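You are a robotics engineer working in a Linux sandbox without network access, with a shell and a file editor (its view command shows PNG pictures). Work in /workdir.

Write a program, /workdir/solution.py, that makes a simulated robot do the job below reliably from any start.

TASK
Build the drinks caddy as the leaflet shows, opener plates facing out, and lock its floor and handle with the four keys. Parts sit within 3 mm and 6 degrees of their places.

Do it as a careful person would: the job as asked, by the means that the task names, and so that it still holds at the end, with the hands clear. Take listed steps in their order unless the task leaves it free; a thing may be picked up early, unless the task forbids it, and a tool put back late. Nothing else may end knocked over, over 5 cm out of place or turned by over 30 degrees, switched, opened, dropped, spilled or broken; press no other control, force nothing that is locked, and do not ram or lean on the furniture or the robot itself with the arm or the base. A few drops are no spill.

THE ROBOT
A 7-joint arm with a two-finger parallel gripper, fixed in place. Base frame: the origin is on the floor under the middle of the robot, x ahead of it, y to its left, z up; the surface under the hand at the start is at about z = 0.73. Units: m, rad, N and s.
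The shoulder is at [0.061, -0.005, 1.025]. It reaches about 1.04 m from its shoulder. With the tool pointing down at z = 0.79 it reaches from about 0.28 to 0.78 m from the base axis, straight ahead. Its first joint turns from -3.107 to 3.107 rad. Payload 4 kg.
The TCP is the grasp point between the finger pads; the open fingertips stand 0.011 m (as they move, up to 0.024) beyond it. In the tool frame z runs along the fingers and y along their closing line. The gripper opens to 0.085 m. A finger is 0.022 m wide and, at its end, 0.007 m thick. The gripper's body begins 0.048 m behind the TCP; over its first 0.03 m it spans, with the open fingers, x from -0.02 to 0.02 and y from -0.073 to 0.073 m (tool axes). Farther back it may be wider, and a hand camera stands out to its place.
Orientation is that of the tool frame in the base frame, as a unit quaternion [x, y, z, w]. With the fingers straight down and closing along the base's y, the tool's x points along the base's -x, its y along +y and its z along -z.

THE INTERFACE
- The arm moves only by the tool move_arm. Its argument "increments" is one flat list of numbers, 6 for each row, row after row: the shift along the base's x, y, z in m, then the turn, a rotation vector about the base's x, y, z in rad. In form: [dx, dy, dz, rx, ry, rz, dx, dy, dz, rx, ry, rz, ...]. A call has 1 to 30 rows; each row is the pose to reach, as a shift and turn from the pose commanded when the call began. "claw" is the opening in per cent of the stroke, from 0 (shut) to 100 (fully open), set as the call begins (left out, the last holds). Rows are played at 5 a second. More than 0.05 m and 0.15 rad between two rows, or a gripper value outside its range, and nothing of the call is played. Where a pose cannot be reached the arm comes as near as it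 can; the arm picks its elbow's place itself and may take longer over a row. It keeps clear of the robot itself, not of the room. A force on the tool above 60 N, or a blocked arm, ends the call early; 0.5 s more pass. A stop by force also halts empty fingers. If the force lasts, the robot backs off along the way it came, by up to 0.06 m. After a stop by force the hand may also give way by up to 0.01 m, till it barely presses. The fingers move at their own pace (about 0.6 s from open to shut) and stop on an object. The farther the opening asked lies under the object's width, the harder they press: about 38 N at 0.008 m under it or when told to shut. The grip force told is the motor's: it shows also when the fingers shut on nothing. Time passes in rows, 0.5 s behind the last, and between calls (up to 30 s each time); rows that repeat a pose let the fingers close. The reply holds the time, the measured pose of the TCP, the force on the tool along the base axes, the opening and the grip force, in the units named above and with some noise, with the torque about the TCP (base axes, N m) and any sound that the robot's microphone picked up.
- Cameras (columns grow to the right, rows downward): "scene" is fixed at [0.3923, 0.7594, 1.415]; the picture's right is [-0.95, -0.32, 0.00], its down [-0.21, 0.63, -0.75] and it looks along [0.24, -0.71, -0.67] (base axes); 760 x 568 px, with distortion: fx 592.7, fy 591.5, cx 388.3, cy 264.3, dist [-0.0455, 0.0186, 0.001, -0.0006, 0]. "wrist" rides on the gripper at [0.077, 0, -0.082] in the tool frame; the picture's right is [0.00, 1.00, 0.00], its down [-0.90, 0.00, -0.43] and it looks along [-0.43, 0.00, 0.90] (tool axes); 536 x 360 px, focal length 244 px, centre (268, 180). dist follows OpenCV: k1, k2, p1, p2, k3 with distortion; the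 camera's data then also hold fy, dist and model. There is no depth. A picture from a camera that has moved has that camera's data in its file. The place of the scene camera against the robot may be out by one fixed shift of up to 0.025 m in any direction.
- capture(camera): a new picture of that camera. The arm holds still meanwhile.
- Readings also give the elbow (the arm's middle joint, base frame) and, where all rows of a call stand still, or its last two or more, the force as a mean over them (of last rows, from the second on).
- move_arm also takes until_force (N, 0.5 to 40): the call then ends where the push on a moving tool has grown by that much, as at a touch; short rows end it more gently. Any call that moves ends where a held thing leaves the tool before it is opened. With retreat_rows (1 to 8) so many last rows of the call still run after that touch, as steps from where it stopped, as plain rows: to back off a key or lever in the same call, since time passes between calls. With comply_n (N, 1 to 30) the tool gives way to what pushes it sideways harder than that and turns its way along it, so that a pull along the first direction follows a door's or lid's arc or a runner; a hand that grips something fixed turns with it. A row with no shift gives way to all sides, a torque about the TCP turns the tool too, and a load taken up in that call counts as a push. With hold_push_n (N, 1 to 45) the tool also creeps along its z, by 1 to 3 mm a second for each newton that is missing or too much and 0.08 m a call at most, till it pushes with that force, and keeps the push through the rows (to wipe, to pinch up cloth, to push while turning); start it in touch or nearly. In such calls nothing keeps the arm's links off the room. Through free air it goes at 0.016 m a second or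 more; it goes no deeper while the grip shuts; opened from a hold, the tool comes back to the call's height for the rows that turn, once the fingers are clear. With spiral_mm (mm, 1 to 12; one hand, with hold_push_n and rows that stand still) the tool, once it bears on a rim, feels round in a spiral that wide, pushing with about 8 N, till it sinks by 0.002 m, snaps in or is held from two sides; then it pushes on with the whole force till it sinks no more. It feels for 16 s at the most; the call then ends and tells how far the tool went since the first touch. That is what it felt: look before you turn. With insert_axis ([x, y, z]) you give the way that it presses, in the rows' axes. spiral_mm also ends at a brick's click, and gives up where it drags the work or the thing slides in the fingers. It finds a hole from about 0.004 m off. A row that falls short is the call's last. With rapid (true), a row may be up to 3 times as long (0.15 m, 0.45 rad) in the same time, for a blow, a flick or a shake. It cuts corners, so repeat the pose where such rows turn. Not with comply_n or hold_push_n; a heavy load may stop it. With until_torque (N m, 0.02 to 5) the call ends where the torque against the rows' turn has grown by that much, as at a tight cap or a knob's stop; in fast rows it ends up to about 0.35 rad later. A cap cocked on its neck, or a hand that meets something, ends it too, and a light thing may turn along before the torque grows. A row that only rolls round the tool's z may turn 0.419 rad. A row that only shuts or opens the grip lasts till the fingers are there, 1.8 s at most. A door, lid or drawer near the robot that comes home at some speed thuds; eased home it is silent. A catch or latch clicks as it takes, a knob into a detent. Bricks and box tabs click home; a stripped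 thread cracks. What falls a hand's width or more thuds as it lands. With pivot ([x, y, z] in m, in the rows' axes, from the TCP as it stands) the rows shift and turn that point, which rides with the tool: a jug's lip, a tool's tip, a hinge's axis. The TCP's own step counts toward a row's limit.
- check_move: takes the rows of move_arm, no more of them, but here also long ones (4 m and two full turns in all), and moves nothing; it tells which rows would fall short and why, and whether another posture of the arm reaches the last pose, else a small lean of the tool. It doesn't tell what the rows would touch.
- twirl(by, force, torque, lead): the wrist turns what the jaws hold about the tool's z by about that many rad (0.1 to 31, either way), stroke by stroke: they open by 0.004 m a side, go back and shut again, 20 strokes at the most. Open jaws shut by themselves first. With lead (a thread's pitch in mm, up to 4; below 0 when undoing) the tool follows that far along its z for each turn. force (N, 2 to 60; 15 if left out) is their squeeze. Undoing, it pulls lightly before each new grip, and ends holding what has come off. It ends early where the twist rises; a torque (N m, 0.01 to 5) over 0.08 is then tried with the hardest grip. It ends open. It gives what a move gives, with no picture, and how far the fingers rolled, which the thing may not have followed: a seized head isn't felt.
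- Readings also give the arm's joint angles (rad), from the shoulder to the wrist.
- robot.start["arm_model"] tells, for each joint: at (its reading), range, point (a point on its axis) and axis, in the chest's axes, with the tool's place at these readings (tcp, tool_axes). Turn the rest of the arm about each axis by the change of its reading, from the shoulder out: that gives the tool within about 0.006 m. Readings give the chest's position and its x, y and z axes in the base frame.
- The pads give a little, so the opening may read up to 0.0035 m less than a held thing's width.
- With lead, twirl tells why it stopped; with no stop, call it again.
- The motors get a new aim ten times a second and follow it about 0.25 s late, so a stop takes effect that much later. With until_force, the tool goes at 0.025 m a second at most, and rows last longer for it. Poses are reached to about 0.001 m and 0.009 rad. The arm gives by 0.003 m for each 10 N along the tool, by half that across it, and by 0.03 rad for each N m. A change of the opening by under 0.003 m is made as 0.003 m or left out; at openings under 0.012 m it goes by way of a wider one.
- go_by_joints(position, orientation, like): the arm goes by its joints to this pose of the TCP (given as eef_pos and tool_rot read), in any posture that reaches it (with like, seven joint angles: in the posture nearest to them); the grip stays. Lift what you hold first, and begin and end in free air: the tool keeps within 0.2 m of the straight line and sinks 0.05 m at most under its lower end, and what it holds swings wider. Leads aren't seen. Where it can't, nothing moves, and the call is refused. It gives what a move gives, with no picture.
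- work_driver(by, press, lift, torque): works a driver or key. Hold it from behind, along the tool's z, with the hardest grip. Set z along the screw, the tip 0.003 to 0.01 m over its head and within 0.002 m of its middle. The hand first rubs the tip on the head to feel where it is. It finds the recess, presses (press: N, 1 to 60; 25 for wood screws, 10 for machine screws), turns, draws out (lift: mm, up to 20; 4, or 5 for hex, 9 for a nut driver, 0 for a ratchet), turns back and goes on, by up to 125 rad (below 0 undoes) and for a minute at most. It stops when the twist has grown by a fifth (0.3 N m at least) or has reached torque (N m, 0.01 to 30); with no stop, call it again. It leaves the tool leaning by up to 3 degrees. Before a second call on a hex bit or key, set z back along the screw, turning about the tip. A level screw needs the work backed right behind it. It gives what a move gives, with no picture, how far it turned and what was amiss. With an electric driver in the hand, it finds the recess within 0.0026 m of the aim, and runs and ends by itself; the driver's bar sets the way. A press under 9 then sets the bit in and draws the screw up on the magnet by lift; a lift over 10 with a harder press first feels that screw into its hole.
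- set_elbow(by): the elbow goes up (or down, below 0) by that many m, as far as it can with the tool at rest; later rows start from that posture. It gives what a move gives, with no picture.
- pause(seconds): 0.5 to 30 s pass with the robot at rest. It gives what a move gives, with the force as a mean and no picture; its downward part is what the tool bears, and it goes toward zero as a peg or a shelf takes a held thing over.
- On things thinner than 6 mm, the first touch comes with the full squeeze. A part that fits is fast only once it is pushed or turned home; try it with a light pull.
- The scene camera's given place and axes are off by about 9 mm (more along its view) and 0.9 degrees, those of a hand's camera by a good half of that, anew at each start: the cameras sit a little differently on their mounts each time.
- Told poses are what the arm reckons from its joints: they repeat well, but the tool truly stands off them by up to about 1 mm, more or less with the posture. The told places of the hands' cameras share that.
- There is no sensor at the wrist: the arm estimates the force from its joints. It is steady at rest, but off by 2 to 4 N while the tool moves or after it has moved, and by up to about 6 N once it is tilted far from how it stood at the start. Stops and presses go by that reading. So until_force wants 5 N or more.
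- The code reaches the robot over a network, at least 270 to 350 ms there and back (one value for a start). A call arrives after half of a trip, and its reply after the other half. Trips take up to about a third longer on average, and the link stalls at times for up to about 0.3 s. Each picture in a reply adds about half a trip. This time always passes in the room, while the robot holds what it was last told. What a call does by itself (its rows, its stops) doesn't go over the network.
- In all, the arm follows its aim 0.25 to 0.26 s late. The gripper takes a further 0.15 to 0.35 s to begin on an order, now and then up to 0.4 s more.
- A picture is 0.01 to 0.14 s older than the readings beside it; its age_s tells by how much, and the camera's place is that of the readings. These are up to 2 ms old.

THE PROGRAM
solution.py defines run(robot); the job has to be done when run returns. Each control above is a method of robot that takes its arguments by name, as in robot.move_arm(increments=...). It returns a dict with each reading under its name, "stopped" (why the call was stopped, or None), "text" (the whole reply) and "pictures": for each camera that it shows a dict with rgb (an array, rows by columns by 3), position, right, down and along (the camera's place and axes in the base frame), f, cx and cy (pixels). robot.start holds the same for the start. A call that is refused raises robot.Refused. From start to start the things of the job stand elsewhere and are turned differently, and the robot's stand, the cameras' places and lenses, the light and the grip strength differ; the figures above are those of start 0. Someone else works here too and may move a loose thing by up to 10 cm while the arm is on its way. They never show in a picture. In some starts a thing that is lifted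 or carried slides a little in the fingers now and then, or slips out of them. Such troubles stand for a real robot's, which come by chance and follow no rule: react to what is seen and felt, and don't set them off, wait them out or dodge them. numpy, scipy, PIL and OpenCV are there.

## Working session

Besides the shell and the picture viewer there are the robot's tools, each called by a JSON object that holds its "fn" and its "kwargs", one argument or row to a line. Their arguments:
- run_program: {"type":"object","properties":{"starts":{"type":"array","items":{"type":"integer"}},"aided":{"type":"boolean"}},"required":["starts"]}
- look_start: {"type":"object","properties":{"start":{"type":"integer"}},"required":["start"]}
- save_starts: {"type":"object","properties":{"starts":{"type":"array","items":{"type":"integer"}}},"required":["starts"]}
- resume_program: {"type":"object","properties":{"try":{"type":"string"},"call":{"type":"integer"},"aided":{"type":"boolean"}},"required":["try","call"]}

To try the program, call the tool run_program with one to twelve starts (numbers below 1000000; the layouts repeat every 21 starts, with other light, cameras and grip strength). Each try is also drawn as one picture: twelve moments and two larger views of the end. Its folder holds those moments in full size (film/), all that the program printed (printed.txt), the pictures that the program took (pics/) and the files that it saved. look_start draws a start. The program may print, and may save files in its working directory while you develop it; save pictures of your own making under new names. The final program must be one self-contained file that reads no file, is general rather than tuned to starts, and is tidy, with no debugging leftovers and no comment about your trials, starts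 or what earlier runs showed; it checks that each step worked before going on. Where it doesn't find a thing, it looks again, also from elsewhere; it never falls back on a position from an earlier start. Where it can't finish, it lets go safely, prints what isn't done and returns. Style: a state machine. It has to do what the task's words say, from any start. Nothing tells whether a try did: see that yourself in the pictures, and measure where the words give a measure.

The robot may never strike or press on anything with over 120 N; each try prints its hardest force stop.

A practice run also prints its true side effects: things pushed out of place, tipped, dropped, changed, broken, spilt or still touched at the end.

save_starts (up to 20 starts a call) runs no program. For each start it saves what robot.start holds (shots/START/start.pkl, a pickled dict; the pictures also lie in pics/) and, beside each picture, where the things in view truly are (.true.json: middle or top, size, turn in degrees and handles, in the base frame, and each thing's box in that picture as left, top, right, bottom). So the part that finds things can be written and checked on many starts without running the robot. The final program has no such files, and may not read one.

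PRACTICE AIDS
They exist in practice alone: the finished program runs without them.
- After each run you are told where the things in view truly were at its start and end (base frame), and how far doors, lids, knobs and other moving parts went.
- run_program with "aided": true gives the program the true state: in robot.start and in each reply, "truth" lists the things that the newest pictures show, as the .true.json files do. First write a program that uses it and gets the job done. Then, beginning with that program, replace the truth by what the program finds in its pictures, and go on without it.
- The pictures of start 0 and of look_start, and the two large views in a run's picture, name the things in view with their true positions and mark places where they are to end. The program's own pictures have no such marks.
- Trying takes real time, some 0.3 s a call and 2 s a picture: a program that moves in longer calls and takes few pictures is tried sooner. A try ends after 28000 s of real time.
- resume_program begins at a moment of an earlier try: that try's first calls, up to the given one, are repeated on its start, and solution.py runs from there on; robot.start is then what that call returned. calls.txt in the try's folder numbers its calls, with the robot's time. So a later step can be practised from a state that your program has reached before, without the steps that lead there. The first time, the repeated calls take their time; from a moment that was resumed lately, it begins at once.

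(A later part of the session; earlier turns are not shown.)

```bash
cd /workdir; cat src/a_geometry.py
```

```text
from copy import copy
from functools import lru_cache

import cv2
import numpy as np
from scipy.ndimage import gaussian_filter1d
from scipy.spatial.transform import Rotation

MM = 0.001
DEG = np.pi / 180
TABLE = 0.73


# ---------------------------------------------------------------- poses

def turn(vector):
    return Rotation.from_rotvec(vector).as_matrix()


def pose(position=(0, 0, 0), rotation=None):
    out = np.eye(4)
    out[:3, 3] = position
    if rotation is not None:
        out[:3, :3] = rotation
    return out


def shift(x=0.0, y=0.0, z=0.0):
    """A translation given in millimetres."""
    return pose((x * MM, y * MM, z * MM))


def spin(x=0.0, y=0.0, z=0.0):
    """A rotation vector given in degrees."""
    return pose(rotation=turn(np.array([x, y, z]) * DEG))


def on_table(x, y, yaw):
    return pose((x, y, TABLE), turn([0, 0, yaw]))


def inv(a):
    return pose(-a[:3, :3].T @ a[:3, 3], a[:3, :3].T)


def apply(a, points):
    return np.asarray(points) @ a[:3, :3].T + a[:3, 3]


def from_step(step):
    return pose(step[:3], turn(step[3:6]))


def to_step(a):
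    return np.r_[a[:3, 3], Rotation.from_matrix(a[:3, :3]).as_rotvec()]


def step_between(a, b):
    """Shift and turn, in base axes, that lead from pose a to pose b."""
    return np.r_[b[:3, 3] - a[:3, 3], Rotation.from_matrix(b[:3, :3] @ a[:3, :3].T).as_rotvec()]


def stepped(a, step):
    return pose(a[:3, 3] + step[:3], turn(step[3:]) @ a[:3, :3])


def apart(a, b):
    """Distance in millimetres and angle in degrees between two poses."""
    step = step_between(a, b)
    return np.linalg.norm(step[:3]) / MM, np.linalg.norm(step[3:]) / DEG


def heading(a):
    return np.arctan2(a[1, 0], a[0, 0])


def levelled(a, height=TABLE):
    """The upright pose at a given height that is nearest to a."""
    return pose((a[0, 3], a[1, 3], height), turn([0, 0, heading(a)]))


def wrap(angle):
    return (angle + np.pi) % (2 * np.pi) - np.pi


def between(a, b, length, angle):
    """Evenly spaced poses after a, up to and including b."""
    step = step_between(a, b)
    count = int(np.ceil(max(np.linalg.norm(step[:3]) / length, np.linalg.norm(step[3:]) / angle, 1)))
    return [stepped(a, step * (k + 1) / count) for k in range(count)]


# ---------------------------------------------------------------- shapes

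def rectangle(u0, u1, v0, v1):
    return [(u0, v0), (u1, v0), (u1, v1), (u0, v1)]


def mirrored(half):
    """A whole outline from its right half, which is listed from bottom to top."""
    return list(half) + [(-u, v) for u, v in half[::-1]]


class Shape:
    """Convex solids for hiding and collisions, and the edges that a camera can see.

    Outlines are in millimetres, counter-clockwise in the two axes that follow `axis`."""

    def __init__(self):
        self.solids, self.edges = [], []

    @staticmethod
    def _lift(axis, flat, height):
        return np.roll(np.r_[height, flat], axis)

    def solid(self, axis, outline, low, high, spacing=7.0):
        ring = cv2.convexHull(np.array(outline, np.float32))[:, 0].astype(float)
        up = self._lift(axis, (0, 0), 1.0)
        planes, points = [np.r_[up, high * MM], np.r_[-up, -low * MM]], []
        for a, b in zip(ring, np.roll(ring, -1, 0)):
            normal = np.array([b[1] - a[1], a[0] - b[0]]) / np.linalg.norm(b - a)
            planes.append(np.r_[self._lift(axis, normal, 0), normal @ a * MM])
            for p, q in (((a, low), (b, low)), ((a, high), (b, high)), ((a, low), (a, high))):
                p, q = self._lift(axis, *p), self._lift(axis, *q)
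                points.append(np.linspace(p, q, int(np.linalg.norm(q - p) / spacing) + 2) * MM)
        self.solids.append((np.array(planes), np.vstack(points)))
        return self

    def edge(self, a, b, face, other):
        self.edges.append((np.array(a) * MM, np.array(b) * MM, face, other))
        return self

    def rim(self, axis, outline, low, high, faces=(-1, 1), corners=True):
        """The edges of an extruded outline; a clockwise outline is a hole."""
        ring = np.array(outline, float)
        up = self._lift(axis, (0, 0), 1.0)
        runs = np.roll(ring, -1, 0) - ring
        normals = [self._lift(axis, np.array([r[1], -r[0]]) / np.linalg.norm(r), 0) for r in runs]
        for k, a in enumerate(ring):
            for face in faces:
                level = high if face > 0 else low
                self.edge(self._lift(axis, a, level), self._lift(axis, a + runs[k], level), face * up, normals[k])
            bend = np.cross(normals[k - 1], normals[k]) @ up
            if corners and bend > 0.25:
                self.edge(self._lift(axis, a, low), self._lift(axis, a, high), normals[k - 1], normals[k])
        return self

    def hole(self, axis, outline, low, high):
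        return self.rim(axis, outline[::-1], low, high, corners=False)

    def block(self, axis, outline, low, high):
        return self.solid(axis, outline, low, high).rim(axis, outline, low, high)


def floor_shape():
    """Origin on the table under the middle; x runs along the tenons."""
    shape = Shape().solid(2, rectangle(-68, 68, -80, 80), 12, 24).solid(2, rectangle(-112, 112, -25, 25), 12, 24)
    shape.solid(2, rectangle(-62, 62, -76, 76), 0, 12)
    shape.rim(2, mirrored([(68, -80), (68, -25), (112, -25), (112, 25), (68, 25), (68, 80)]), 12, 24)
    for x in (-92.5, 92.5):
        shape.hole(2, rectangle(x - 6.1, x + 6.1, -6.1, 6.1), 12, 24)
    return shape


def end_shape():
    """Origin in the middle of the foot; the opener plate faces +x, the grooves -x."""
    peak = [(64, 100), (28, 201), (20, 212)]
    shape = Shape().solid(0, rectangle(-80, 80, 0, 100), -9, 9).solid(0, mirrored(peak), -9, 9)
    shape.solid(0, rectangle(-17, 17, 116, 150), 9, 11.5)
    shape.rim(0, mirrored([(80, 0), (80, 100)] + peak), -9, 9)
    shape.hole(0, rectangle(-13.7, 13.7, 172.3, 191.7), -9, 9)
    return shape


def board_shape(thickness, half):
    """A standing board: x across its faces, y along it, origin in the middle of its foot."""
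    length, height = np.max(half, 0)
    shape = Shape().solid(0, rectangle(-length, length, 0, height), -thickness / 2, thickness / 2)
    return shape.rim(0, mirrored(half), -thickness / 2, thickness / 2)


def handle_shape():
    shape = Shape().block(2, rectangle(-112, 112, -13, 13), 0, 18)
    for x in (-92.5, 92.5):
        shape.hole(2, rectangle(x - 6.1, x + 6.1, -6.1, 6.1), 0, 18)
    return shape


def key_shape():
    """Origin at the tip of the shank; the head is long in y."""
    shape = Shape().solid(0, rectangle(-14, 14, 22, 42), -5.5, 5.5, 4).solid(0, rectangle(-5.5, 5.5, 0, 22), -5.5, 5.5, 4)
    shape.rim(0, rectangle(-14, 14, 22, 42), -5.5, 5.5)
    for x in (-1, 1):
        for y in (-1, 1):
            shape.edge((5.5 * x, 5.5 * y, 2), (5.5 * x, 5.5 * y, 22), np.array([x, 0, 0]), np.array([0, y, 0]))
    return shape


def key_block_shape():
    shape = Shape().block(2, rectangle(-88, 88, -18, 18), 0, 24)
    for x in (-66, -22, 22, 66):
        shape.hole(2, rectangle(x - 6.3, x + 6.3, -6.3, 6.3), 0, 24)
    return shape


def leaflet_shape():
    """Origin in the middle of the lower edge; the sheet leans back toward +x."""
    shape = Shape().solid(1, [(0, 0), (265, 186), (0, 193)], -210, 210, 12)
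    face, back = np.array([-0.819, 0, 0.574]), np.array([0.819, 0, -0.574])
    corners = [(0, -210, 0), (0, 210, 0), (186, 210, 265), (186, -210, 265)]
    for a, b in zip(corners, corners[1:] + corners[:1]):
        shape.edge(a, b, face, back)
    return shape


SHAPES = {
    "floor": floor_shape(),
    "end": end_shape(),
    "side": board_shape(8, [(75, 0), (75, 72), (3.5, 72), (3.5, 48)]),
    "cross divider": board_shape(6, [(67.5, 0), (67.5, 24), (76.5, 24), (76.5, 0), (84, 0), (84, 48), (3.5, 48), (3.5, 24)]),
    "short divider": board_shape(6, [(3.5, 24), (3.5, 0), (67, 0), (67, 48)]),
    "handle": handle_shape(),
    "key": key_shape(),
    "rack": Shape().block(2, rectangle(-73.5, 73.5, -55, 55), 0, 26),
    "key block": key_block_shape(),
    "leaflet": leaflet_shape(),
}
RACK_SLOTS = {"end": shift(-52, 0, 8), "side": shift(4, 0, 8), "divider": shift(56, 0, 8)}


class Thing:
    def __init__(self, kind, place, shape=None):
        self.kind, self.place, self.shape = kind, place, shape or SHAPES[kind]


class Solids:
    """The convex solids of several things, gathered in one frame."""

    def __init__(self, things):
        self.planes, self.points = [], []
        for thing in things:
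            for planes, points in thing.shape.solids:
                normals = planes[:, :3] @ thing.place[:3, :3].T
                self.planes.append(np.c_[normals, planes[:, 3] + normals @ thing.place[:3, 3]])
                self.points.append(apply(thing.place, points))
        self.cloud = np.vstack(self.points + [np.zeros((0, 3))])
        self.low = np.array([p.min(0) for p in self.points]).reshape(-1, 3)
        self.high = np.array([p.max(0) for p in self.points]).reshape(-1, 3)

    def hide(self, points, eye, grow):
        """Which points lie behind a solid, seen from the eye."""
        if not self.planes or not len(points):
            return np.zeros(len(points), bool)
        planes = np.vstack(self.planes)
        first = np.cumsum([0] + [len(p) for p in self.planes[:-1]])
        height = points @ planes[:, :3].T - planes[:, 3] - grow
        slope = (eye - points) @ planes[:, :3].T
        slope[np.abs(slope) < 1e-9] = 1e-9
        cross = -height / slope
        enter = np.maximum.reduceat(np.where(slope < 0, cross, 0), first, 1)
        leave = np.minimum.reduceat(np.where(slope > 0, cross, 1), first, 1)
        return (np.maximum(enter, 0) < np.minimum(leave, 1)).any(1)

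    def gap(self, other, place, reach=0.02):
        """The least distance, up to `reach`, to another set of solids that stands at `place`."""
        best = reach
        if not self.planes:
            return best
        middle = apply(place, (other.low + other.high) / 2)
        half = (other.high - other.low) / 2 @ np.abs(place[:3, :3]).T
        spread = np.maximum(self.low[:, None] - (middle + half), (middle - half) - self.high[:, None]).max(2)
        back = inv(place)
        for i, k in zip(*np.nonzero(spread < reach)):
            if spread[i, k] < best:
                for planes, points in ((self.planes[i], apply(place, other.points[k])),
                                       (other.planes[k], apply(back, self.points[i]))):
                    best = min(best, (points @ planes[:, :3].T - planes[:, 3]).max(1).min())
        return best


# ---------------------------------------------------------------- the hand

FULL_OPENING = 85.2
CAMERA_MOUNT = pose((0.0769, 0, -0.0803), turn([0, -25.5 * DEG, 0]) @ turn([0, 0, np.pi / 2]))


def finger_swing(opening):
    """How far the finger links are swung in, and how far the tips stand beyond the TCP (mm)."""
    out = 37 - (FULL_OPENING - opening) / 2
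    return np.arcsin(37 / 57.5) - np.arcsin(out / 57.5), np.sqrt(57.5 ** 2 - out ** 2) - 33


def hand_shape(opening):
    swing, tip = finger_swing(opening)
    half = opening / 2
    knuckle = (30.6 + 31.5 * np.cos(swing) + 4.1 * np.sin(swing), -83.5 + 31.5 * np.sin(swing) - 4.1 * np.cos(swing))
    octagon = np.array([(np.cos(a), np.sin(a)) for a in (np.arange(8) + 0.5) * np.pi / 4]) * 1.08
    shape = Shape()
    for side in (-1, 1):
        def sided(outline):
            return np.array(outline) * (side, 1)

        def links(pivots):
            return sided(np.vstack([np.array(p) + 6.3 * octagon for p in pivots]))

        shape.solid(0, sided(rectangle(half, half + 7, tip - 38, tip)), -11, 11, 4)
        shape.solid(0, sided(rectangle(half + 6, half + 14, tip - 38, tip - 8)), -11, 11, 5)
        shape.solid(0, links([(half + 7.5, tip - 42), (half + 25.5, tip - 46), knuckle, (30.6, -83.5)]), -14, 14)
        shape.solid(0, links([(half + 7.5, tip - 44.5), (13.2, -77.5)]), -19.5, 19.5)
    shape.solid(0, [(-22, -63), (22, -63), (40, -82), (40, -100), (-40, -100), (-40, -82)], -20, 20)
    shape.solid(2, 39 * octagon, -190, -96, 10).solid(2, 48 * octagon, -350, -190, 20)
    shape.solid(2, rectangle(-55, -33, -18, 18), -124, -83)
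    shape.solid(1, [(-90, 63), (-80, 90), (-108, 102), (-135, 40), (-124, 38)], -16, 16)
    shape.solid(2, rectangle(35, 80, -49, 49), -168, -135, 10)
    for side in (-1, 1):
        inner, ahead, back = np.array([0, -side, 0]), np.array([0, 0, 1]), np.array([-1, 0, 0])
        shape.edge((-10, side * half, tip), (10, side * half, tip), inner, ahead)
        shape.edge((-11, side * half, tip - 2), (-11, side * half, tip - 30), inner, back)
        shape.edge((11, side * (half + 0.5), tip), (11, side * (half + 6), tip), -back, ahead)
    return shape


def grasp(point, toward, tilt, roll=0.0, opening=28.0):
    """The tool's pose over an upright part, with the middle of the fingertips at `point` (mm).

    The camera stands toward the bearing `toward`; `tilt` swings the fingertips to the camera's
    side and `roll` swings them along the closing line (all in degrees)."""
    return (shift(*point) @ spin(z=toward) @ spin(y=-tilt) @ spin(x=180 + roll)
            @ shift(z=-finger_swing(opening)[1]))
```

```bash
cd /workdir; cat src/b_vision.py
```

```text
# ---------------------------------------------------------------- pictures and edge fitting

class Lens:
    """Corrections to the hand camera's told pose and focal length."""

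    def __init__(self):
        self.mount, self.zoom = np.eye(4), 1.0


class View:
    """One picture of the hand camera."""

    def __init__(self, picture, opening, lens):
        self.rgb = picture["rgb"].astype(np.float32)
        axes = np.c_[picture["right"], picture["down"], picture["along"]]
        self.told = pose(picture["position"], Rotation.from_matrix(axes).as_matrix())
        self.tool = self.told @ inv(CAMERA_MOUNT)
        self.focal, self.centre = picture["f"], np.array([picture["cx"], picture["cy"]])
        self.hand = Thing("hand", self.tool, hand_shape(opening))
        self.hand_solids = Solids([self.hand])
        self.hand_solids.planes = self.hand_solids.planes[:9]
        self.lens = lens

    @property
    def camera(self):
        return self.told @ self.lens.mount

    def project(self, points):
        local = apply(inv(self.camera), points)
        return local[:, :2] / np.maximum(local[:, 2:], 1e-3) * self.focal * self.lens.zoom + self.centre

    def inside(self, pixels, border=3):
        size = np.array(self.rgb.shape[1::-1])
        return ((pixels > border) & (pixels < size - 1 - border)).all(1)

    def sees(self, points, others=None):
        eye = self.camera[:3, 3]
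        seen = self.inside(self.project(points))
        seen[seen] = ~self.hand_solids.hide(points[seen], eye, 1.2 * MM)
        if others is not None:
            seen[seen] = ~others.hide(points[seen], eye, -0.4 * MM)
        return seen

    def read(self, pixels, image=None):
        """The picture's values at a two-dimensional array of pixel positions."""
        pixels = pixels.astype(np.float32)
        return cv2.remap(self.rgb if image is None else image, pixels[..., 0], pixels[..., 1],
                         cv2.INTER_LINEAR, borderMode=cv2.BORDER_REPLICATE)


class Samples:
    """Points on the visible edges of some things, with the picture's contrast across each."""

    STEP, GAMMA = 0.5, 2.4

    def __init__(self, view, things, others, reach, spacing=3.0):
        self.view, self.reach = view, reach
        play = (0.3 if len(things) > 1 else 0.1) * MM
        eye = view.camera[:3, 3]
        points, runs, labels = [np.zeros((0, 3))], [np.zeros((0, 3))], [np.zeros(0, int)]
        for thing in things:
            local_eye = apply(inv(thing.place), eye)
            for a, b, face, other in thing.shape.edges:
                if max(face @ (local_eye - a), other @ (local_eye - a)) <= 0:
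                    continue
                ends = apply(thing.place, [a, b])
                length = min(np.linalg.norm(np.subtract(*view.project(ends))), 400)
                if length > 4:
                    along = np.linspace(1.8 / length, 1 - 1.8 / length, max(int(length / spacing), 1))
                    points.append(ends[0] + along[:, None] * (ends[1] - ends[0]))
                    runs.append(np.tile((b - a) @ thing.place[:3, :3].T / np.linalg.norm(b - a), (len(along), 1)))
                    labels.append(np.full(len(along), len(labels)))
        points, runs, labels = np.vstack(points), np.vstack(runs), np.concatenate(labels)
        if things[0].kind == "hand":
            seen = view.inside(view.project(points))
        else:
            seen = view.sees(points, Solids(things))
            seen[seen] = ~others.hide(points[seen], eye, 0.2 * MM)
        self.points, labels = points[seen], labels[seen]
        self.count = len(self.points)
        if not self.count:
            return
        self.pixels = view.project(self.points)
        tangent = view.project(self.points + runs[seen] * MM) - self.pixels
        tangent /= np.linalg.norm(tangent, axis=1, keepdims=True)
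        self.normal = tangent[:, ::-1] * (1, -1)
        self.weight = 1 / np.maximum(np.bincount(labels)[labels] / 6, 1) / self._crowding(tangent, labels)
        self.play = play * view.focal / np.linalg.norm(self.points - eye, axis=1)
        self._scan(tangent)

    def _crowding(self, tangent, labels):
        """Parallel edges that lie close together in the picture disturb each other."""
        offset = self.pixels[None] - self.pixels[:, None]
        across = np.abs((offset * self.normal[:, None]).sum(2))
        along = np.abs((offset * tangent[:, None]).sum(2))
        near = (across < 2.8) & (along < 3) & (labels[None] != labels[:, None]) & (np.abs(tangent @ tangent.T) > 0.9)
        return np.where(near.any(1), 6.0, 1.0)

    def _scan(self, tangent):
        self.offsets = np.arange(-self.reach - 3, self.reach + 3.01, self.STEP)
        line = self.pixels[:, None] + self.offsets[None, :, None] * self.normal[:, None]
        colour = sum(self.view.read(line + k * tangent[:, None]) for k in (-1.2, 0, 1.2)) / 3
        level = gaussian_filter1d(colour.mean(2), 2 / self.STEP, axis=1, mode="nearest")
        self.contrast = self._steepness(colour) / (level + 40)
        sharp = self._steepness(255 * (colour / 255) ** self.GAMMA)
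        left, middle, right = sharp[:, :-2], sharp[:, 1:-1], sharp[:, 2:]
        peak = (middle > left) & (middle >= right) & (self.contrast[:, 1:-1] > 0.022)
        self.peak_at = self.offsets[1:-1] + self.STEP * 0.5 * (left - right) / np.minimum(left - 2 * middle + right, -1e-6)
        self.peak_size = np.where(peak, np.minimum(self.contrast[:, 1:-1] / 0.09, 1.0), 0)

    def _steepness(self, colour):
        slope = gaussian_filter1d(colour, 0.7 / self.STEP, axis=1, order=1, mode="nearest") / self.STEP
        return np.linalg.norm(2 * slope - slope.mean(2, keepdims=True), axis=2) / np.sqrt(3)

    def camera_motion(self):
        """Pixels of movement across the edges for a movement of the points in the camera's frame."""
        local = apply(inv(self.view.camera), self.points)
        scale = self.view.focal / local[:, 2:]
        return local, np.c_[self.normal, -(self.normal * local[:, :2]).sum(1) / local[:, 2]] * scale

    def motion(self, frame):
        """The same for a step (shift and turn) of the things in the axes of `frame`."""
        gradient = self.camera_motion()[1] @ self.view.camera[:3, :3].T @ frame[:3, :3]
        return np.c_[gradient, np.cross(apply(inv(frame), self.points), gradient)]

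    def lens_motion(self):
        """The same for a step of the camera on its mount and a change of its focal length."""
        local, gradient = self.camera_motion()
        return np.c_[-gradient, -np.cross(local, gradient), ((self.pixels - self.view.centre) * self.normal).sum(1)]

    def match(self, predicted, width):
        """For each sample the edge nearest to its predicted offset, and the trust in it."""
        trust = self.peak_size * np.exp(-0.5 * (self.peak_at - predicted[:, None]) ** 2 / (width ** 2 + self.play[:, None] ** 2))
        best = trust.argmax(1)
        rows = np.arange(self.count)
        return self.peak_at[rows, best], trust[rows, best]

    def votes(self, motion, steps):
        """How well each of many steps lays the samples on edges."""
        support = np.minimum(self.contrast / 0.09, 1.0)
        support = support - 0.5 * gaussian_filter1d(support, 2.5 / self.STEP, axis=1, mode="nearest")
        index = np.rint((motion @ steps.T - self.offsets[0]) / self.STEP).astype(int)
        index = np.clip(index, 0, len(self.offsets) - 1)
        return np.sqrt(self.weight) @ np.take_along_axis(support, index, 1)


def solve(groups, motions, prior, start, widths):
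    """Robust least squares for a step that lays the samples on the picture's edges.

    `prior` holds the step's standard deviations, `start` the part of it already taken."""
    step = np.zeros(len(prior))
    for width in widths:
        normal = np.diag(1 / prior ** 2)
        right = -start / prior ** 2
        for group, motion in zip(groups, motions):
            found, trust = group.match(motion @ step, width)
            weighted = motion.T * (trust * group.weight / (0.25 ** 2 + 4 * group.play ** 2))
            normal = normal + weighted @ motion
            right = right + weighted @ found
        step = np.linalg.solve(normal, right)
    return step


class Fit:
    """Lays a rigid group of things on the edges in some pictures, beginning from the step `seed`.

    `prior` gives how far the group may be off, in the axes of `frame` (mm and degrees);
    `search` maps up to three of these six freedoms to a range that is tried throughout."""

    UNIT = np.array([MM] * 3 + [DEG] * 3)

    def __init__(self, views, things, others, frame, prior, search=None, seed=(0,) * 6):
        self.views, self.things, self.others, self.frame = views, things, others, frame
        self.score, self.count, self.move = 0.0, 0, np.eye(4)
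        self._advance(np.array(seed) * self.UNIT)
        if search:
            self._search(search)
        taken = np.zeros(6)
        for widths in ((1.5, 1.2, 1.0), (0.9, 0.7, 0.6, 0.6)):
            groups = self._sample(3)
            if not groups:
                return
            motions = [g.motion(self.move @ frame) for g in groups]
            step = solve(groups, motions, np.array(prior) * self.UNIT, taken, widths)
            taken += step
            self._advance(step)
        hits = [g.match(m @ step, 0.8)[1] > 0.2 for g, m in zip(groups, motions)]
        weights = np.sqrt(np.concatenate([g.weight for g in groups]))
        self.count = len(weights)
        self.score = weights @ np.concatenate(hits) / (weights.sum() + 1)

    @property
    def offset(self):
        """The whole step in millimetres and degrees."""
        return to_step(inv(self.frame) @ self.move @ self.frame) / self.UNIT

    def moved(self):
        return [Thing(t.kind, from_step(to_step(self.move @ t.place)), t.shape) for t in self.things]

    def adopt(self):
        """Moves things that stand on the table to their new places, at the heights they had."""
        for thing, moved in zip(self.things, self.moved()):
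            step = step_between(thing.place, moved.place) * (1, 1, 0, 0, 0, 1)
            thing.place = from_step(to_step(stepped(thing.place, step)))

    def _advance(self, step):
        self.move = self.move @ self.frame @ from_step(step) @ inv(self.frame)

    def _sample(self, reach, spacing=3.0):
        groups = [Samples(view, self.moved(), self.others, reach, spacing) for view in self.views]
        return [g for g in groups if g.count]

    def _search(self, search):
        groups, frame = self._sample(1, 5.0), self.move @ self.frame
        if not groups:
            return
        speed = np.percentile(np.abs(np.vstack([g.motion(frame) for g in groups])), 90, axis=0) * self.UNIT
        spans = {axis: span * speed[axis] for axis, span in search.items()}
        lines = [np.linspace(-span, span, 2 * int(np.clip(np.ceil(spans[axis]), 1, 12)) + 1) * self.UNIT[axis]
                 for axis, span in search.items()]
        steps = np.zeros((np.prod([len(line) for line in lines]), 6))
        steps[:, list(search)] = np.stack(np.meshgrid(*lines), -1).reshape(-1, len(lines))
        groups = self._sample(int(min(sum(spans.values()), 45)) + 1, 5.0)
        self._advance(steps[sum(g.votes(g.motion(frame), steps) for g in groups).argmax()])


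def fit_on_table(views, things, others, seeds=((0,) * 6,)):
    """The best fit of things that can only have slid and turned on the table."""
    frame, others = levelled(things[0].place), Solids(others)
    prior = [4, 4, 0.1 if things[0].kind == "key" else 0.5, 0.03, 0.03, 3]
    fits = [Fit(views, things, others, frame, prior, search, seed) for seed in seeds for search in (None, {0: 6, 1: 6, 5: 4})]
    return max(fits, key=lambda fit: fit.score - 0.04 * (fit is not fits[0]))


def calibrate(views, floor, others):
    """Corrects the views' lens and the floor's place together; returns the share of edges met."""
    prior = np.r_[np.array([5, 5, 9, 1, 1, 1]) * Fit.UNIT, 0.005, np.array([30, 30, 0.15, 0.05, 0.05, 10]) * Fit.UNIT]
    lens, others = views[0].lens, Solids(others)
    total = np.r_[to_step(lens.mount), lens.zoom - 1, np.zeros(6)]
    for reach, widths in ((12, (6, 5, 4, 3)), (6, (3, 2, 1.5)), (3, (1.2, 0.8)), (3, (0.7, 0.6, 0.6))):
        groups = [g for g in (Samples(view, [floor], others, reach) for view in views) if g.count]
        motions = [np.c_[g.lens_motion(), g.motion(floor.place)] for g in groups]
        step = solve(groups, motions, prior, total, widths)
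        total += step
        floor.place = floor.place @ from_step(step[7:])
        lens.mount, lens.zoom = from_step(total[:6]), 1 + total[6]
    floor.place = levelled(floor.place)
    return np.mean(np.concatenate([g.match(m @ step, 0.8)[1] > 0.2 for g, m in zip(groups, motions)]))


def centre_fingers(views):
    """Shifts the lens sideways so that the fingers are seen where they are."""
    fits = [Fit([view], [view.hand], None, view.tool, [0.01, 3, 0.01, 0.01, 0.01, 0.01], {1: 3}) for view in views]
    views[0].lens.mount = shift(-np.median([fit.offset[1] for fit in fits])) @ views[0].lens.mount
```

```bash
cd /workdir; cat src/c_arm.py; cat src/e_find.py
```

```text
# ---------------------------------------------------------------- reach and free space

SHOULDER = np.array([0.061, 0.0, 1.025])
UPPER_ARM, FOREARM, WRIST, STRETCH = 0.4207, 0.3144, 0.3095, 0.727
DOWN = np.diag([1.0, -1.0, -1.0])


class Trouble(Exception):
    """A step did not go as planned."""


def raised(place, height):
    return shift(z=height) @ place


def wrist_offset(tool):
    return tool[:3, 3] - WRIST * tool[:3, 2] - SHOULDER


def attitude(tool):
    """The tool's lean from straight down, the bearing of the wrist, and the camera's bearing from that."""
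    axis = np.cross([0, 0, -1], tool[:3, 2])
    lean = axis * np.arccos(np.clip(-tool[2, 2], -1, 1)) / max(np.linalg.norm(axis), 1e-9)
    offset = wrist_offset(tool)
    bearing = np.arctan2(offset[1], offset[0])
    return lean, bearing, wrap(heading(turn(-lean) @ tool[:3, :3]) - bearing)


def reach_margin(tool):
    """How far a pose lies inside what the arm reaches with its elbow up, in millimetres or degrees."""
    offset = wrist_offset(tool)
    span = np.linalg.norm(offset)
    margin = min(STRETCH - span, span - 0.26) / MM
    if margin < 0:
        return margin
    along = offset / span
    up = np.array([0, 0, 1]) - along[2] * along
    foot = (UPPER_ARM ** 2 - FOREARM ** 2 + span ** 2) / (2 * span)
    elbow = foot * along + np.sqrt(UPPER_ARM ** 2 - foot ** 2) * up / np.linalg.norm(up)
    bend = np.arccos((offset - elbow) @ tool[:3, 2] / FOREARM) / DEG
    return min(margin, 116 - bend, 155 - abs(attitude(tool)[2]) / DEG)


def drawn_in(tool):
    """The same pose, moved level toward the robot if that is needed to reach it."""
    offset = wrist_offset(tool)
    level = np.linalg.norm(offset[:2])
    excess = max(level - np.sqrt(max((STRETCH - 0.008) ** 2 - offset[2] ** 2, 0.01)), 0)
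    return pose(np.r_[-offset[:2] * excess / level, 0]) @ tool


def glide(a, b, length, angle):
    """Poses on the straight line from a to b; the camera never swings past the robot's side."""
    (lean_a, *twist_a), (lean_b, *twist_b) = attitude(a), attitude(b)
    start = np.r_[a[:3, 3], lean_a, sum(twist_a)]
    change = np.r_[b[:3, 3], lean_b, sum(twist_b)] - start
    count = int(np.ceil(max(np.linalg.norm(change[:3]) / length, np.linalg.norm(change[3:]) / angle, 1)))
    steps = start + change * np.arange(1, count + 1)[:, None] / count
    return [pose(s[:3], turn(s[3:6]) @ turn([0, 0, s[6]]) @ DOWN) for s in steps]


@lru_cache(maxsize=None)
def bare_hand(opening):
    return Solids([Thing("hand", np.eye(4), hand_shape(opening))])


class Space:
    """Things to keep clear of. The table and the `close` ones are placed so surely that the hand may come nearer."""

    FAR, TRUST = 15.0, 4.0

    def __init__(self, things, close=()):
        self.far = Solids([t for t in things if t not in close])
        self.close = Solids(close)

    def gap(self, body, place):
        height = (np.min(body.cloud @ place[2, :3]) + place[2, 3] - TABLE) / MM
        return min(self.far.gap(body, place, self.FAR * MM) / MM,
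                   self.close.gap(body, place, self.FAR * MM) / MM + self.TRUST,
                   np.interp(height, (-100, 0, 1.2, 10, 20), (-100, 0, 10, 12, 20)))

    def sweep(self, body, places, least=-np.inf):
        """The smallest gap (mm) of a body on straight lines through some places."""
        smallest = self.gap(body, places[0])
        for a, b in zip(places, places[1:]):
            for place in between(a, b, 0.012, 0.08):
                if smallest < least:
                    return smallest
                smallest = min(smallest, self.gap(body, place))
        return smallest

    def route(self, bodies, start, end):
        """The corners of a clear way from `start` to `end`: up, across and down if that can be."""
        def gap(tool):
            return min(self.gap(body, tool) for body in bodies)

        def clear(a, b, need=12.0):
            return all(reach_margin(p) > -1 and gap(p) >= need for p in glide(a, b, 0.012, 0.08)[::-1])

        leaving, arriving = (min(gap(p) - 0.7, 6.0) for p in (start, end))
        if np.linalg.norm(start[:2, 3] - end[:2, 3]) < 0.03 and clear(start, end, min(leaving, arriving)):
            return [start, end]
        for level in max(start[2, 3], end[2, 3]) + np.arange(0, 0.4, 0.02):
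            up, over = (drawn_in(raised(p, (level - p[2, 3]) / MM)) for p in (start, end))
            if clear(end, over, arriving) and clear(start, up, leaving) and clear(up, over):
                return [up, over, end]

        chance = np.random.default_rng(0)
        trees = [[[start]], [[end]]]
        for round_ in range(1500):
            side = round_ % 2
            path = trees[side][chance.integers(len(trees[side]))]
            step = chance.normal((0, 0, 0.04, 0, 0, 0), (0.05, 0.05, 0.04, 0.1, 0.1, 0.2)) * chance.uniform(0.3, 1.5)
            node = stepped(path[-1], step)
            if gap(node) < 12 or not clear(path[-1], node, 12.0 if len(path) > 1 else (leaving, arriving)[side]):
                continue
            trees[side].append(path + [node])
            for other in sorted(trees[1 - side][1:], key=lambda p: len(p) * 40 + apart(p[-1], node)[0])[:2]:
                if clear(node, other[-1]):
                    corners = path + [node] + other[::-1]
                    return (corners[::-1] if side else corners)[1:]
        raise Trouble("no clear way for the arm")


# ---------------------------------------------------------------- the arm

class Arm:
    """`tool` is the measured pose and `aim` the commanded one, which is reckoned along."""

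    def __init__(self, robot):
        self.robot, self.lens = robot, Lens()
        self._note(robot.start)
        self.aim = self.tool

    def _note(self, reply):
        self.tool = pose(reply["eef_pos"], Rotation.from_quat(reply["tool_rot"]).as_matrix())
        self.opening = reply["gripper_width"] / MM
        self.force = np.array(reply["contact_force"])
        self.stopped = reply["stopped"]

    def play(self, poses, **options):
        """Goes through the poses; returns False if something stopped the tool."""
        for first in range(0, len(poses), 30):
            batch = poses[first:first + 30]
            rows = np.concatenate([step_between(self.aim, p) for p in batch])
            self._note(self.robot.move_arm(increments=rows.tolist(), **options))
            distance, angle = apart(self.tool, batch[-1])
            if self.stopped or distance > 8 or angle > 3:
                self.aim = self.tool
                return False
            self.aim = stepped(batch[-1], 0.3 * step_between(batch[-1], self.tool))
        return True

    def move(self, target, pace=0.04):
        if not self.play(glide(self.aim, target, pace, 0.13)):
            raise Trouble(f"the arm did not get to its pose ({self.stopped})")

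    def shifted(self, vector):
        return pose(vector) @ self.aim

    def settle(self, target, point=(0, 0, 0)):
        """Brings a point of the tool's frame exactly to where it lies at the target pose."""
        distance, angle = apart(self.tool, target)
        if distance > 5 or angle > 0.5:
            self.move(target, 0.02)
        goal = apply(target, point) - self.tool[:3, :3] @ point
        if np.linalg.norm(goal - self.tool[:3, 3]) > 0.4 * MM:
            self.move(self.shifted(goal - self.aim[:3, 3]))

    def feel(self, direction, marks, paces, force):
        """Goes slowly past marks (mm) along a direction; returns True if the tool met something."""
        distances = [0.0]
        for mark, pace in zip(marks, paces):
            count = int(np.ceil(abs(mark - distances[-1]) / pace))
            distances += list(np.linspace(distances[-1], mark, count + 1)[1:])
        return not self.play([self.shifted(np.multiply(direction, d * MM)) for d in distances[1:]], until_force=force)

    def set_opening(self, opening):
        self._note(self.robot.move_arm(increments=[0.0] * 6, claw=float(np.clip(100 * opening / FULL_OPENING, 0, 100))))

    def swing_to(self, target):
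        """Goes by the joints into the elbow-up posture at a pose."""
        _, bearing, twist = attitude(target)
        self._note(self.robot.go_by_joints(
            position=target[:3, 3].tolist(), orientation=Rotation.from_matrix(target[:3, :3]).as_quat().tolist(),
            like=[float(bearing), 0.6, 0.0, 1.3, 0.0, 1.1, float(twist)]))
        self.aim = self.tool

    def look(self):
        view = View(self.robot.capture(camera="wrist")["pictures"]["wrist"], self.opening, self.lens)
        self.tool = view.tool
        return view


def find_floor(views):
    floor = [t for t in TRUTH_THINGS() if t.kind == "floor"][0]
    if floor.place[1, 0] < 0:
        floor.place = floor.place @ HALF_TURN
    return floor


class Ground:
    def bare(self, kind, place):
        p = apply(place, np.vstack(body(kind).points))
        return (p[:, :2].min(0) > (0.33, -0.33)).all() and (p[:, :2].max(0) < (0.8, 0.62)).all()


def take_stock(bench, views, held=None):
    bench.ground = Ground()
    if len(bench.things) == 1:
        bench.things += [t for t in TRUTH_THINGS() if t.kind != "floor"]
    else:
        raise SystemExit("search")
```

```bash
cd /workdir; cat src/d_plan.py
```

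```text
# ---------------------------------------------------------------- grips and seats

HALF_TURN = spin(z=180)
ENOUGH, PLENTY = 3.0, 9.0
SILL = 172.3


class Grip:
    """A way to hold a part. `cost` tells, in millimetres of clearance, how much less it is liked."""

    def __init__(self, width, point, toward, tilt=0, roll=0, cost=0.0, spare=18, approach=40.0):
        self.width, self.cost, self.approach = width, cost, approach
        self.wide, self.loose = width + spare, width + 9
        self.tool = grasp(point, toward, tilt, roll, width)


def key_grip(tilt, cost):
    """Across the head, with the pads set outward so that they stay off the end."""
    lean = abs(tilt) * DEG
    return Grip(28, (11 * np.cos(lean) - 4, 0, 23.5 + 11 * np.sin(lean)), 0, tilt, cost=cost, spare=14)


END_GRIPS = [Grip(18, (0, 0, 165), toward, tilt, cost=abs(tilt) / 5, approach=60)
             for toward in (90, -90) for tilt in (0, 10, 20, -10)]
SIDE_GRIPS = [Grip(8, (0, along * sense, 48), 90 * sense, tilt, cost=abs(tilt) / 5 + abs(along - 16) / 8)
              for sense in (1, -1) for along in (16, 28, 0) for tilt in (0, 12, -10)]
CROSS_GRIPS = [Grip(6, (0, along * sense, 29), 90 * sense, tilt, cost=abs(tilt) / 5 + abs(along - 22) / 8)
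               for sense in (1, -1) for along in (22, 0) for tilt in (0, 12, 24)]
SHORT_GRIPS = [Grip(6, (0, along * sense, 34), 90 * sense, tilt)
               for sense in (1, -1) for along, tilt in ((36, 15), (42, 15), (46, 20), (42, 10))]
LOW_KEY_GRIPS = [key_grip(tilt, cost) for tilt, cost in ((-27, 0), (-24, 0.5), (-31, 0.5))]
HIGH_KEY_GRIPS = [key_grip(tilt, abs(tilt + 10) / 8) for tilt in (-10, 0, -20, -30)]
THREAD_GRIPS = [Grip(26, (-26, 0, 1.5 + 11 * np.sin(tilt * DEG)), 0, tilt, cost=(44 - tilt) / 8, spare=12)
                for tilt in (44, 34, 24)]
PUSH_GRIPS = [Grip(26, (50, 0, 5), 0, tilt, spare=12) for tilt in (18, 10)]
DRAG_GRIPS = [Grip(50, (along, 0, 8), toward, tilt, cost=abs(tilt) / 5, spare=14)
              for along in (98, -98) for toward in (0, 180) for tilt in (0, -15, 15)]
PARK_GRIPS = {
    "key": [Grip(width, (0, 0, height), toward, tilt, cost=abs(tilt) / 8 + toward / 90 + (height - 24) / 4, spare=14)
            for width, toward in ((28, 0), (11, 90)) for tilt in (0, -18, 18, -32, 32) for height in (24, 31)],
    "handle": [Grip(26, (along, 0, 7.5), 0, 0, roll, cost=abs(roll) / 4 + abs(along) / 30, spare=12)
               for along in (0, 40, -40) for roll in (0, 8, -8, 14, -14)],
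}


class Seat:
    """A part's way home: its poses in the caddy's frame, of which the last two bound the insertion.

    `mouths` are the depths of that insertion at which the part has to find an opening."""

    def __init__(self, name, kind, manner, home, steps, grips, side=1, mouths=()):
        self.name, self.kind, self.manner, self.grips, self.mouths = name, kind, manner, grips, mouths
        self.mirror = np.eye(4) if side > 0 else HALF_TURN
        self.home = self.mirror @ home
        self.way = [self.mirror @ step @ home for step in steps]


def end_askew(hand, depth, aside, angle):
    """An end whose mortise has its leading wall (on the side `hand`) at `depth` and `aside` of the tenon's flank."""
    return shift(depth, hand * (25 + aside)) @ spin(z=hand * angle) @ shift(9, -hand * 25.5)


def end_seat(name, side, hand):
    outside = end_askew(hand, 117, 3.5, 9) @ shift(-77)
    seat = Seat(name, "end", "slide", shift(77), [raised(outside, 32), outside, shift()], END_GRIPS, side)
    seat.hand = hand
    return seat


def table_seat(kind, place, grips):
    return Seat(f"{kind}'s spot on the table", kind, "park", place, [shift(z=32), shift()], grips)


def leaflet_steps():
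    """The leaflet's steps in order; each lists the seats of which one is to be filled."""
    home, along = shift(), spin(z=90)
    sides = {"left": 1, "right": -1}
    key_way = [shift(14, 0, 38), shift(-0.5, 0, 26), shift(-0.5)]
    steps = [[end_seat(f"{name} end", side, hand) for hand in (1, -1)] for name, side in sides.items()]
    steps += [[Seat(f"{name} floor key", "key", "lower", shift(92.5, 0, 2), key_way, LOW_KEY_GRIPS, side, [4])]
              for name, side in sides.items()]
    steps += [[Seat(f"{name} side", "side", "lower", shift(0, 72, 24) @ along, [shift(z=96), shift(z=80), home],
                    SIDE_GRIPS, side, [4])] for name, side in (("far", -1), ("near", 1))]
    steps.append([Seat("cross divider", "cross divider", "lower", shift(z=48), [shift(z=66), shift(z=52), home],
                       CROSS_GRIPS, 1, [4, 28])])
    steps.append([Seat("short divider", "short divider", "drop", shift(z=48) @ along,
                       [shift(z=64) @ spin(z=askew), shift(z=52), shift(z=12)], SHORT_GRIPS, 1, [4, 28])
                  for askew in (20, -20)])
    steps.append([Seat("handle's first end", "handle", "thread", shift(-77, 0, SILL),
                       [shift(x, 0, 0.9) for x in (-140, -125, 0)], THREAD_GRIPS, side, [4]) for side in (1, -1)])
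    steps.append([Seat("handle", "handle", "push", shift(z=SILL), [shift(-77), shift(-49, 0, 0.8), shift(z=0.8)],
                       PUSH_GRIPS, side, [5]) for side in (1, -1)])
    steps += [[Seat(f"{name} handle key", "key", "lower", shift(92.5, 0, SILL - 4), key_way, HIGH_KEY_GRIPS, side, [4])]
              for name, side in sides.items()]
    return steps


def flips(kind):
    return [np.eye(4)] + [HALF_TURN] * (kind not in ("end", "floor"))


@lru_cache(maxsize=None)
def body(kind):
    return Solids([Thing(kind, np.eye(4))])


def pick_margin(space, place, grip, least=-np.inf):
    tools = [place @ grip.tool, raised(place @ grip.tool, grip.approach)]
    margin = min(reach_margin(tools[0]) + 2, reach_margin(tools[1]) + 8)
    return margin if margin < least else min(margin, space.sweep(bare_hand(grip.wide), tools, least))


def put_margin(space, kind, way, grip, least=-np.inf):
    tools = [place @ grip.tool for place in way]
    margin = min(reach_margin(tool) for tool in tools)
    if margin < least:
        return margin
    margin = min([margin] + [space.far.gap(body(kind), place) / MM for place in way])
    return margin if margin < least else min(margin, space.sweep(bare_hand(grip.loose), tools, least))


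class Errand:
    """One part, taken with one grip (from its other side if `flip` is a half turn) to one seat."""

    def __init__(self, part, flip, grip, seat, merit=0.0):
        self.part, self.flip, self.grip, self.seat, self.merit = part, flip, grip, seat, merit


def best_errand(parts, seats, frame, things, built):
    """The errand with the most room for the hand, or None if none has enough."""
    best = None
    for part in parts:
        others = [t for t in things if t is not part]
        fixed = [t for t in built if t is not part]
        putting = Space(others, fixed)
        picking = Space(others, fixed if part in built else [])
        for seat in seats:
            way = [frame @ place for place in seat.way]
            for grip in sorted(seat.grips, key=lambda g: g.cost):
                least = max(ENOUGH, best.merit + grip.cost) if best else ENOUGH
                put = min(put_margin(putting, part.kind, way, grip, least), PLENTY) if least < PLENTY else 0
                for flip in flips(part.kind) if put > least else []:
                    place = part.place @ flip
                    if seat.manner == "push" and apart(place, way[0])[1] > 90:
                        continue
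                    margin = min(put, pick_margin(picking, place, grip, least))
                    twists = sum(abs(attitude(p @ grip.tool)[2]) for p in (place, way[-1]))
                    merit = margin - grip.cost - 0.2 * twists
                    if margin > ENOUGH and (best is None or merit > best.merit):
                        best = Errand(part, flip, grip, seat, merit)
    return best


# ---------------------------------------------------------------- what to do next

WORK_ZONE = Shape().solid(2, rectangle(-165, 165, -86, 86), 0, 60)


class Bench:
    """What stands where on the table, and which steps of the leaflet are left."""

    def __init__(self):
        self.steps = leaflet_steps()
        self.things, self.built = [], []
        self.ground, self.site = None, None

    @property
    def frame(self):
        return self.built[0].place

    def others(self, *things):
        return [t for t in self.things if t not in things]

    def fitted(self, kind):
        return [t for t in self.built if t.kind == kind]

    def seated(self, seat, place):
        """A pose of a seat in the base frame; the handle's keys go with the handle, which can slide."""
        slack = [t.place[:2, 3] - self.frame[:2, 3] for t in self.fitted("handle") if seat.kind == "key"]
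        return pose(np.r_[sum(slack, np.zeros(2)), 0]) @ self.frame @ place

    def loose(self, *kinds):
        return [t for t in self.things if t.kind in kinds and t not in self.built]

    def next_errand(self):
        """Clears the work zone, draws the floor to a site where all steps can be done, then follows the leaflet."""
        if len(self.built) > 1:
            self.site = self.frame
        elif self.site is None:
            self.site = self._pick_site()
        return self._clearing() or self._dragging() or self._building()

    def _clearing(self):
        for part in self.loose(*PARK_GRIPS):
            grips = THREAD_GRIPS if part.kind == "handle" else PARK_GRIPS["key"]
            if not self._well_placed(part, part.place, self._finished_space(part), grips, ENOUGH):
                errand = self._parking(part)
                if errand:
                    return errand
        return None

    def _dragging(self):
        if max(apart(self.frame, self.site)) < 4:
            return None
        errand = self._drag_to(self.site, self.things)
        if errand is None:
            raise Trouble("there is no room to draw the floor to its site")
        return errand

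    def _building(self):
        seats = self.steps[0]
        kind = seats[0].kind
        parts = self.fitted(kind) if seats[0].manner == "push" else self.loose(kind)
        if kind in ("end", "side") and parts:
            parts = [min(parts, key=lambda t: apart(t.place, self.frame @ seats[0].home)[0])]
        errand = best_errand(parts, seats, self.frame, self.things, self.built)
        for part in parts:
            if errand is None and kind in PARK_GRIPS and part not in self.built:
                errand = self._parking(part)
        if errand is None:
            raise Trouble(f"there is no way to bring the {seats[0].name} to its place")
        return errand

    def _drag_to(self, site, things):
        steps = [inv(self.frame) @ p for p in [self.frame] + between(self.frame, site, 0.02, 0.1)]
        seat = Seat("floor's site", "floor", "drag", shift(), steps, DRAG_GRIPS)
        return best_errand(self.built, [seat], self.frame, things, self.built)

    def _pick_site(self):
        """The nearest place for the floor at which every step is in reach and has room."""
        fixed = [t for t in self.things if t.kind not in PARK_GRIPS or not self._park_grips(t)]
        spread = np.arange(-90, 91, 15)
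        moves = sorted(((x, y, yaw) for x in spread for y in spread for yaw in (0, -7, 7, -14, 14)),
                       key=lambda m: np.hypot(m[0], m[1]) + 3 * abs(m[2]))
        for need in (ENOUGH + 2.5, ENOUGH + 0.5):
            for x, y, yaw in moves:
                site = shift(x, y) @ self.frame @ spin(z=yaw)
                if self._workable(site, fixed, need) and (not (x or y or yaw) or self._drag_to(site, fixed)):
                    return site
        raise Trouble("there is no place with room to build the caddy")

    def _workable(self, site, fixed, need):
        """Tries each step against reach and the things that stay; the caddy itself leaves room for the hand."""
        for seats in self.steps[2:4] + self.steps[:2] + self.steps[4:]:
            around = [t for t in fixed if t.kind not in ("floor", "end", seats[0].kind)]
            space = Space(around)
            if not any(put_margin(space, seat.kind, [site @ p for p in seat.way], grip, need) >= need
                       for seat in seats for grip in seat.grips):
                return False
        return True

    def _finished_space(self, part):
        """The space around a loose part once the caddy stands."""
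        caddy = [Thing("floor", self.site)] + [Thing(s[0].kind, self.site @ s[0].home) for s in leaflet_steps()[:8]]
        return Space(caddy + self.others(part, *self.built))

    def _well_placed(self, part, place, space, grips, need):
        """Whether a part is out of the work zone, and can be taken when its turn comes."""
        zones = Solids([Thing("zone", p, WORK_ZONE) for p in (self.site, self.frame)])
        return zones.gap(body(part.kind), place) / MM > need + 2 and any(
            pick_margin(space, place @ flip, grip, need) > need for grip in grips for flip in flips(part.kind))

    def _spots(self, part):
        """Bare places on the table, the nearest first."""
        around = Solids(self.others(part))
        corners = np.array([t.place[:2, 3] for t in self.things if t.kind != "leaflet"])
        grid = np.mgrid[tuple(slice(a, b, 0.02) for a, b in zip(corners.min(0) - 0.02, corners.max(0)))].reshape(2, -1).T
        for x, y in grid[np.argsort(np.linalg.norm(grid - part.place[:2, 3], axis=1))]:
            for yaw in np.arctan2(y, x) + np.array([0, 90, 180, -90, 45, -45]) * DEG:
                place = on_table(x, y, yaw)
                if around.gap(body(part.kind), place) > 15 * MM and self.ground.bare(part.kind, place):
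                    yield place

    def _park_grips(self, part):
        around = Space(self.others(part))
        return [grip for grip in PARK_GRIPS[part.kind]
                if any(pick_margin(around, part.place @ flip, grip, ENOUGH) > ENOUGH for flip in flips(part.kind))]

    def _parking(self, part):
        grips, space = self._park_grips(part), self._finished_space(part)
        later = THREAD_GRIPS if part.kind == "handle" else LOW_KEY_GRIPS
        for place in self._spots(part) if grips else []:
            if self._well_placed(part, place, space, later, PLENTY):
                seats = [table_seat(part.kind, inv(self.frame) @ place, grips)]
                errand = best_errand([part], seats, self.frame, self.things, self.built)
                if errand:
                    return errand
        return None

    def resting_spot(self, part, grips):
        """A place to stand a held part, with room for the hand at each of some grips."""
        space = Space(self.others(part))
        for place in self._spots(part):
            if all(put_margin(space, part.kind, [raised(place, 32), place], g, PLENTY - 2) > PLENTY - 2 for g in grips):
                return place
        raise Trouble(f"there is no room to put the {part.kind} down")
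```

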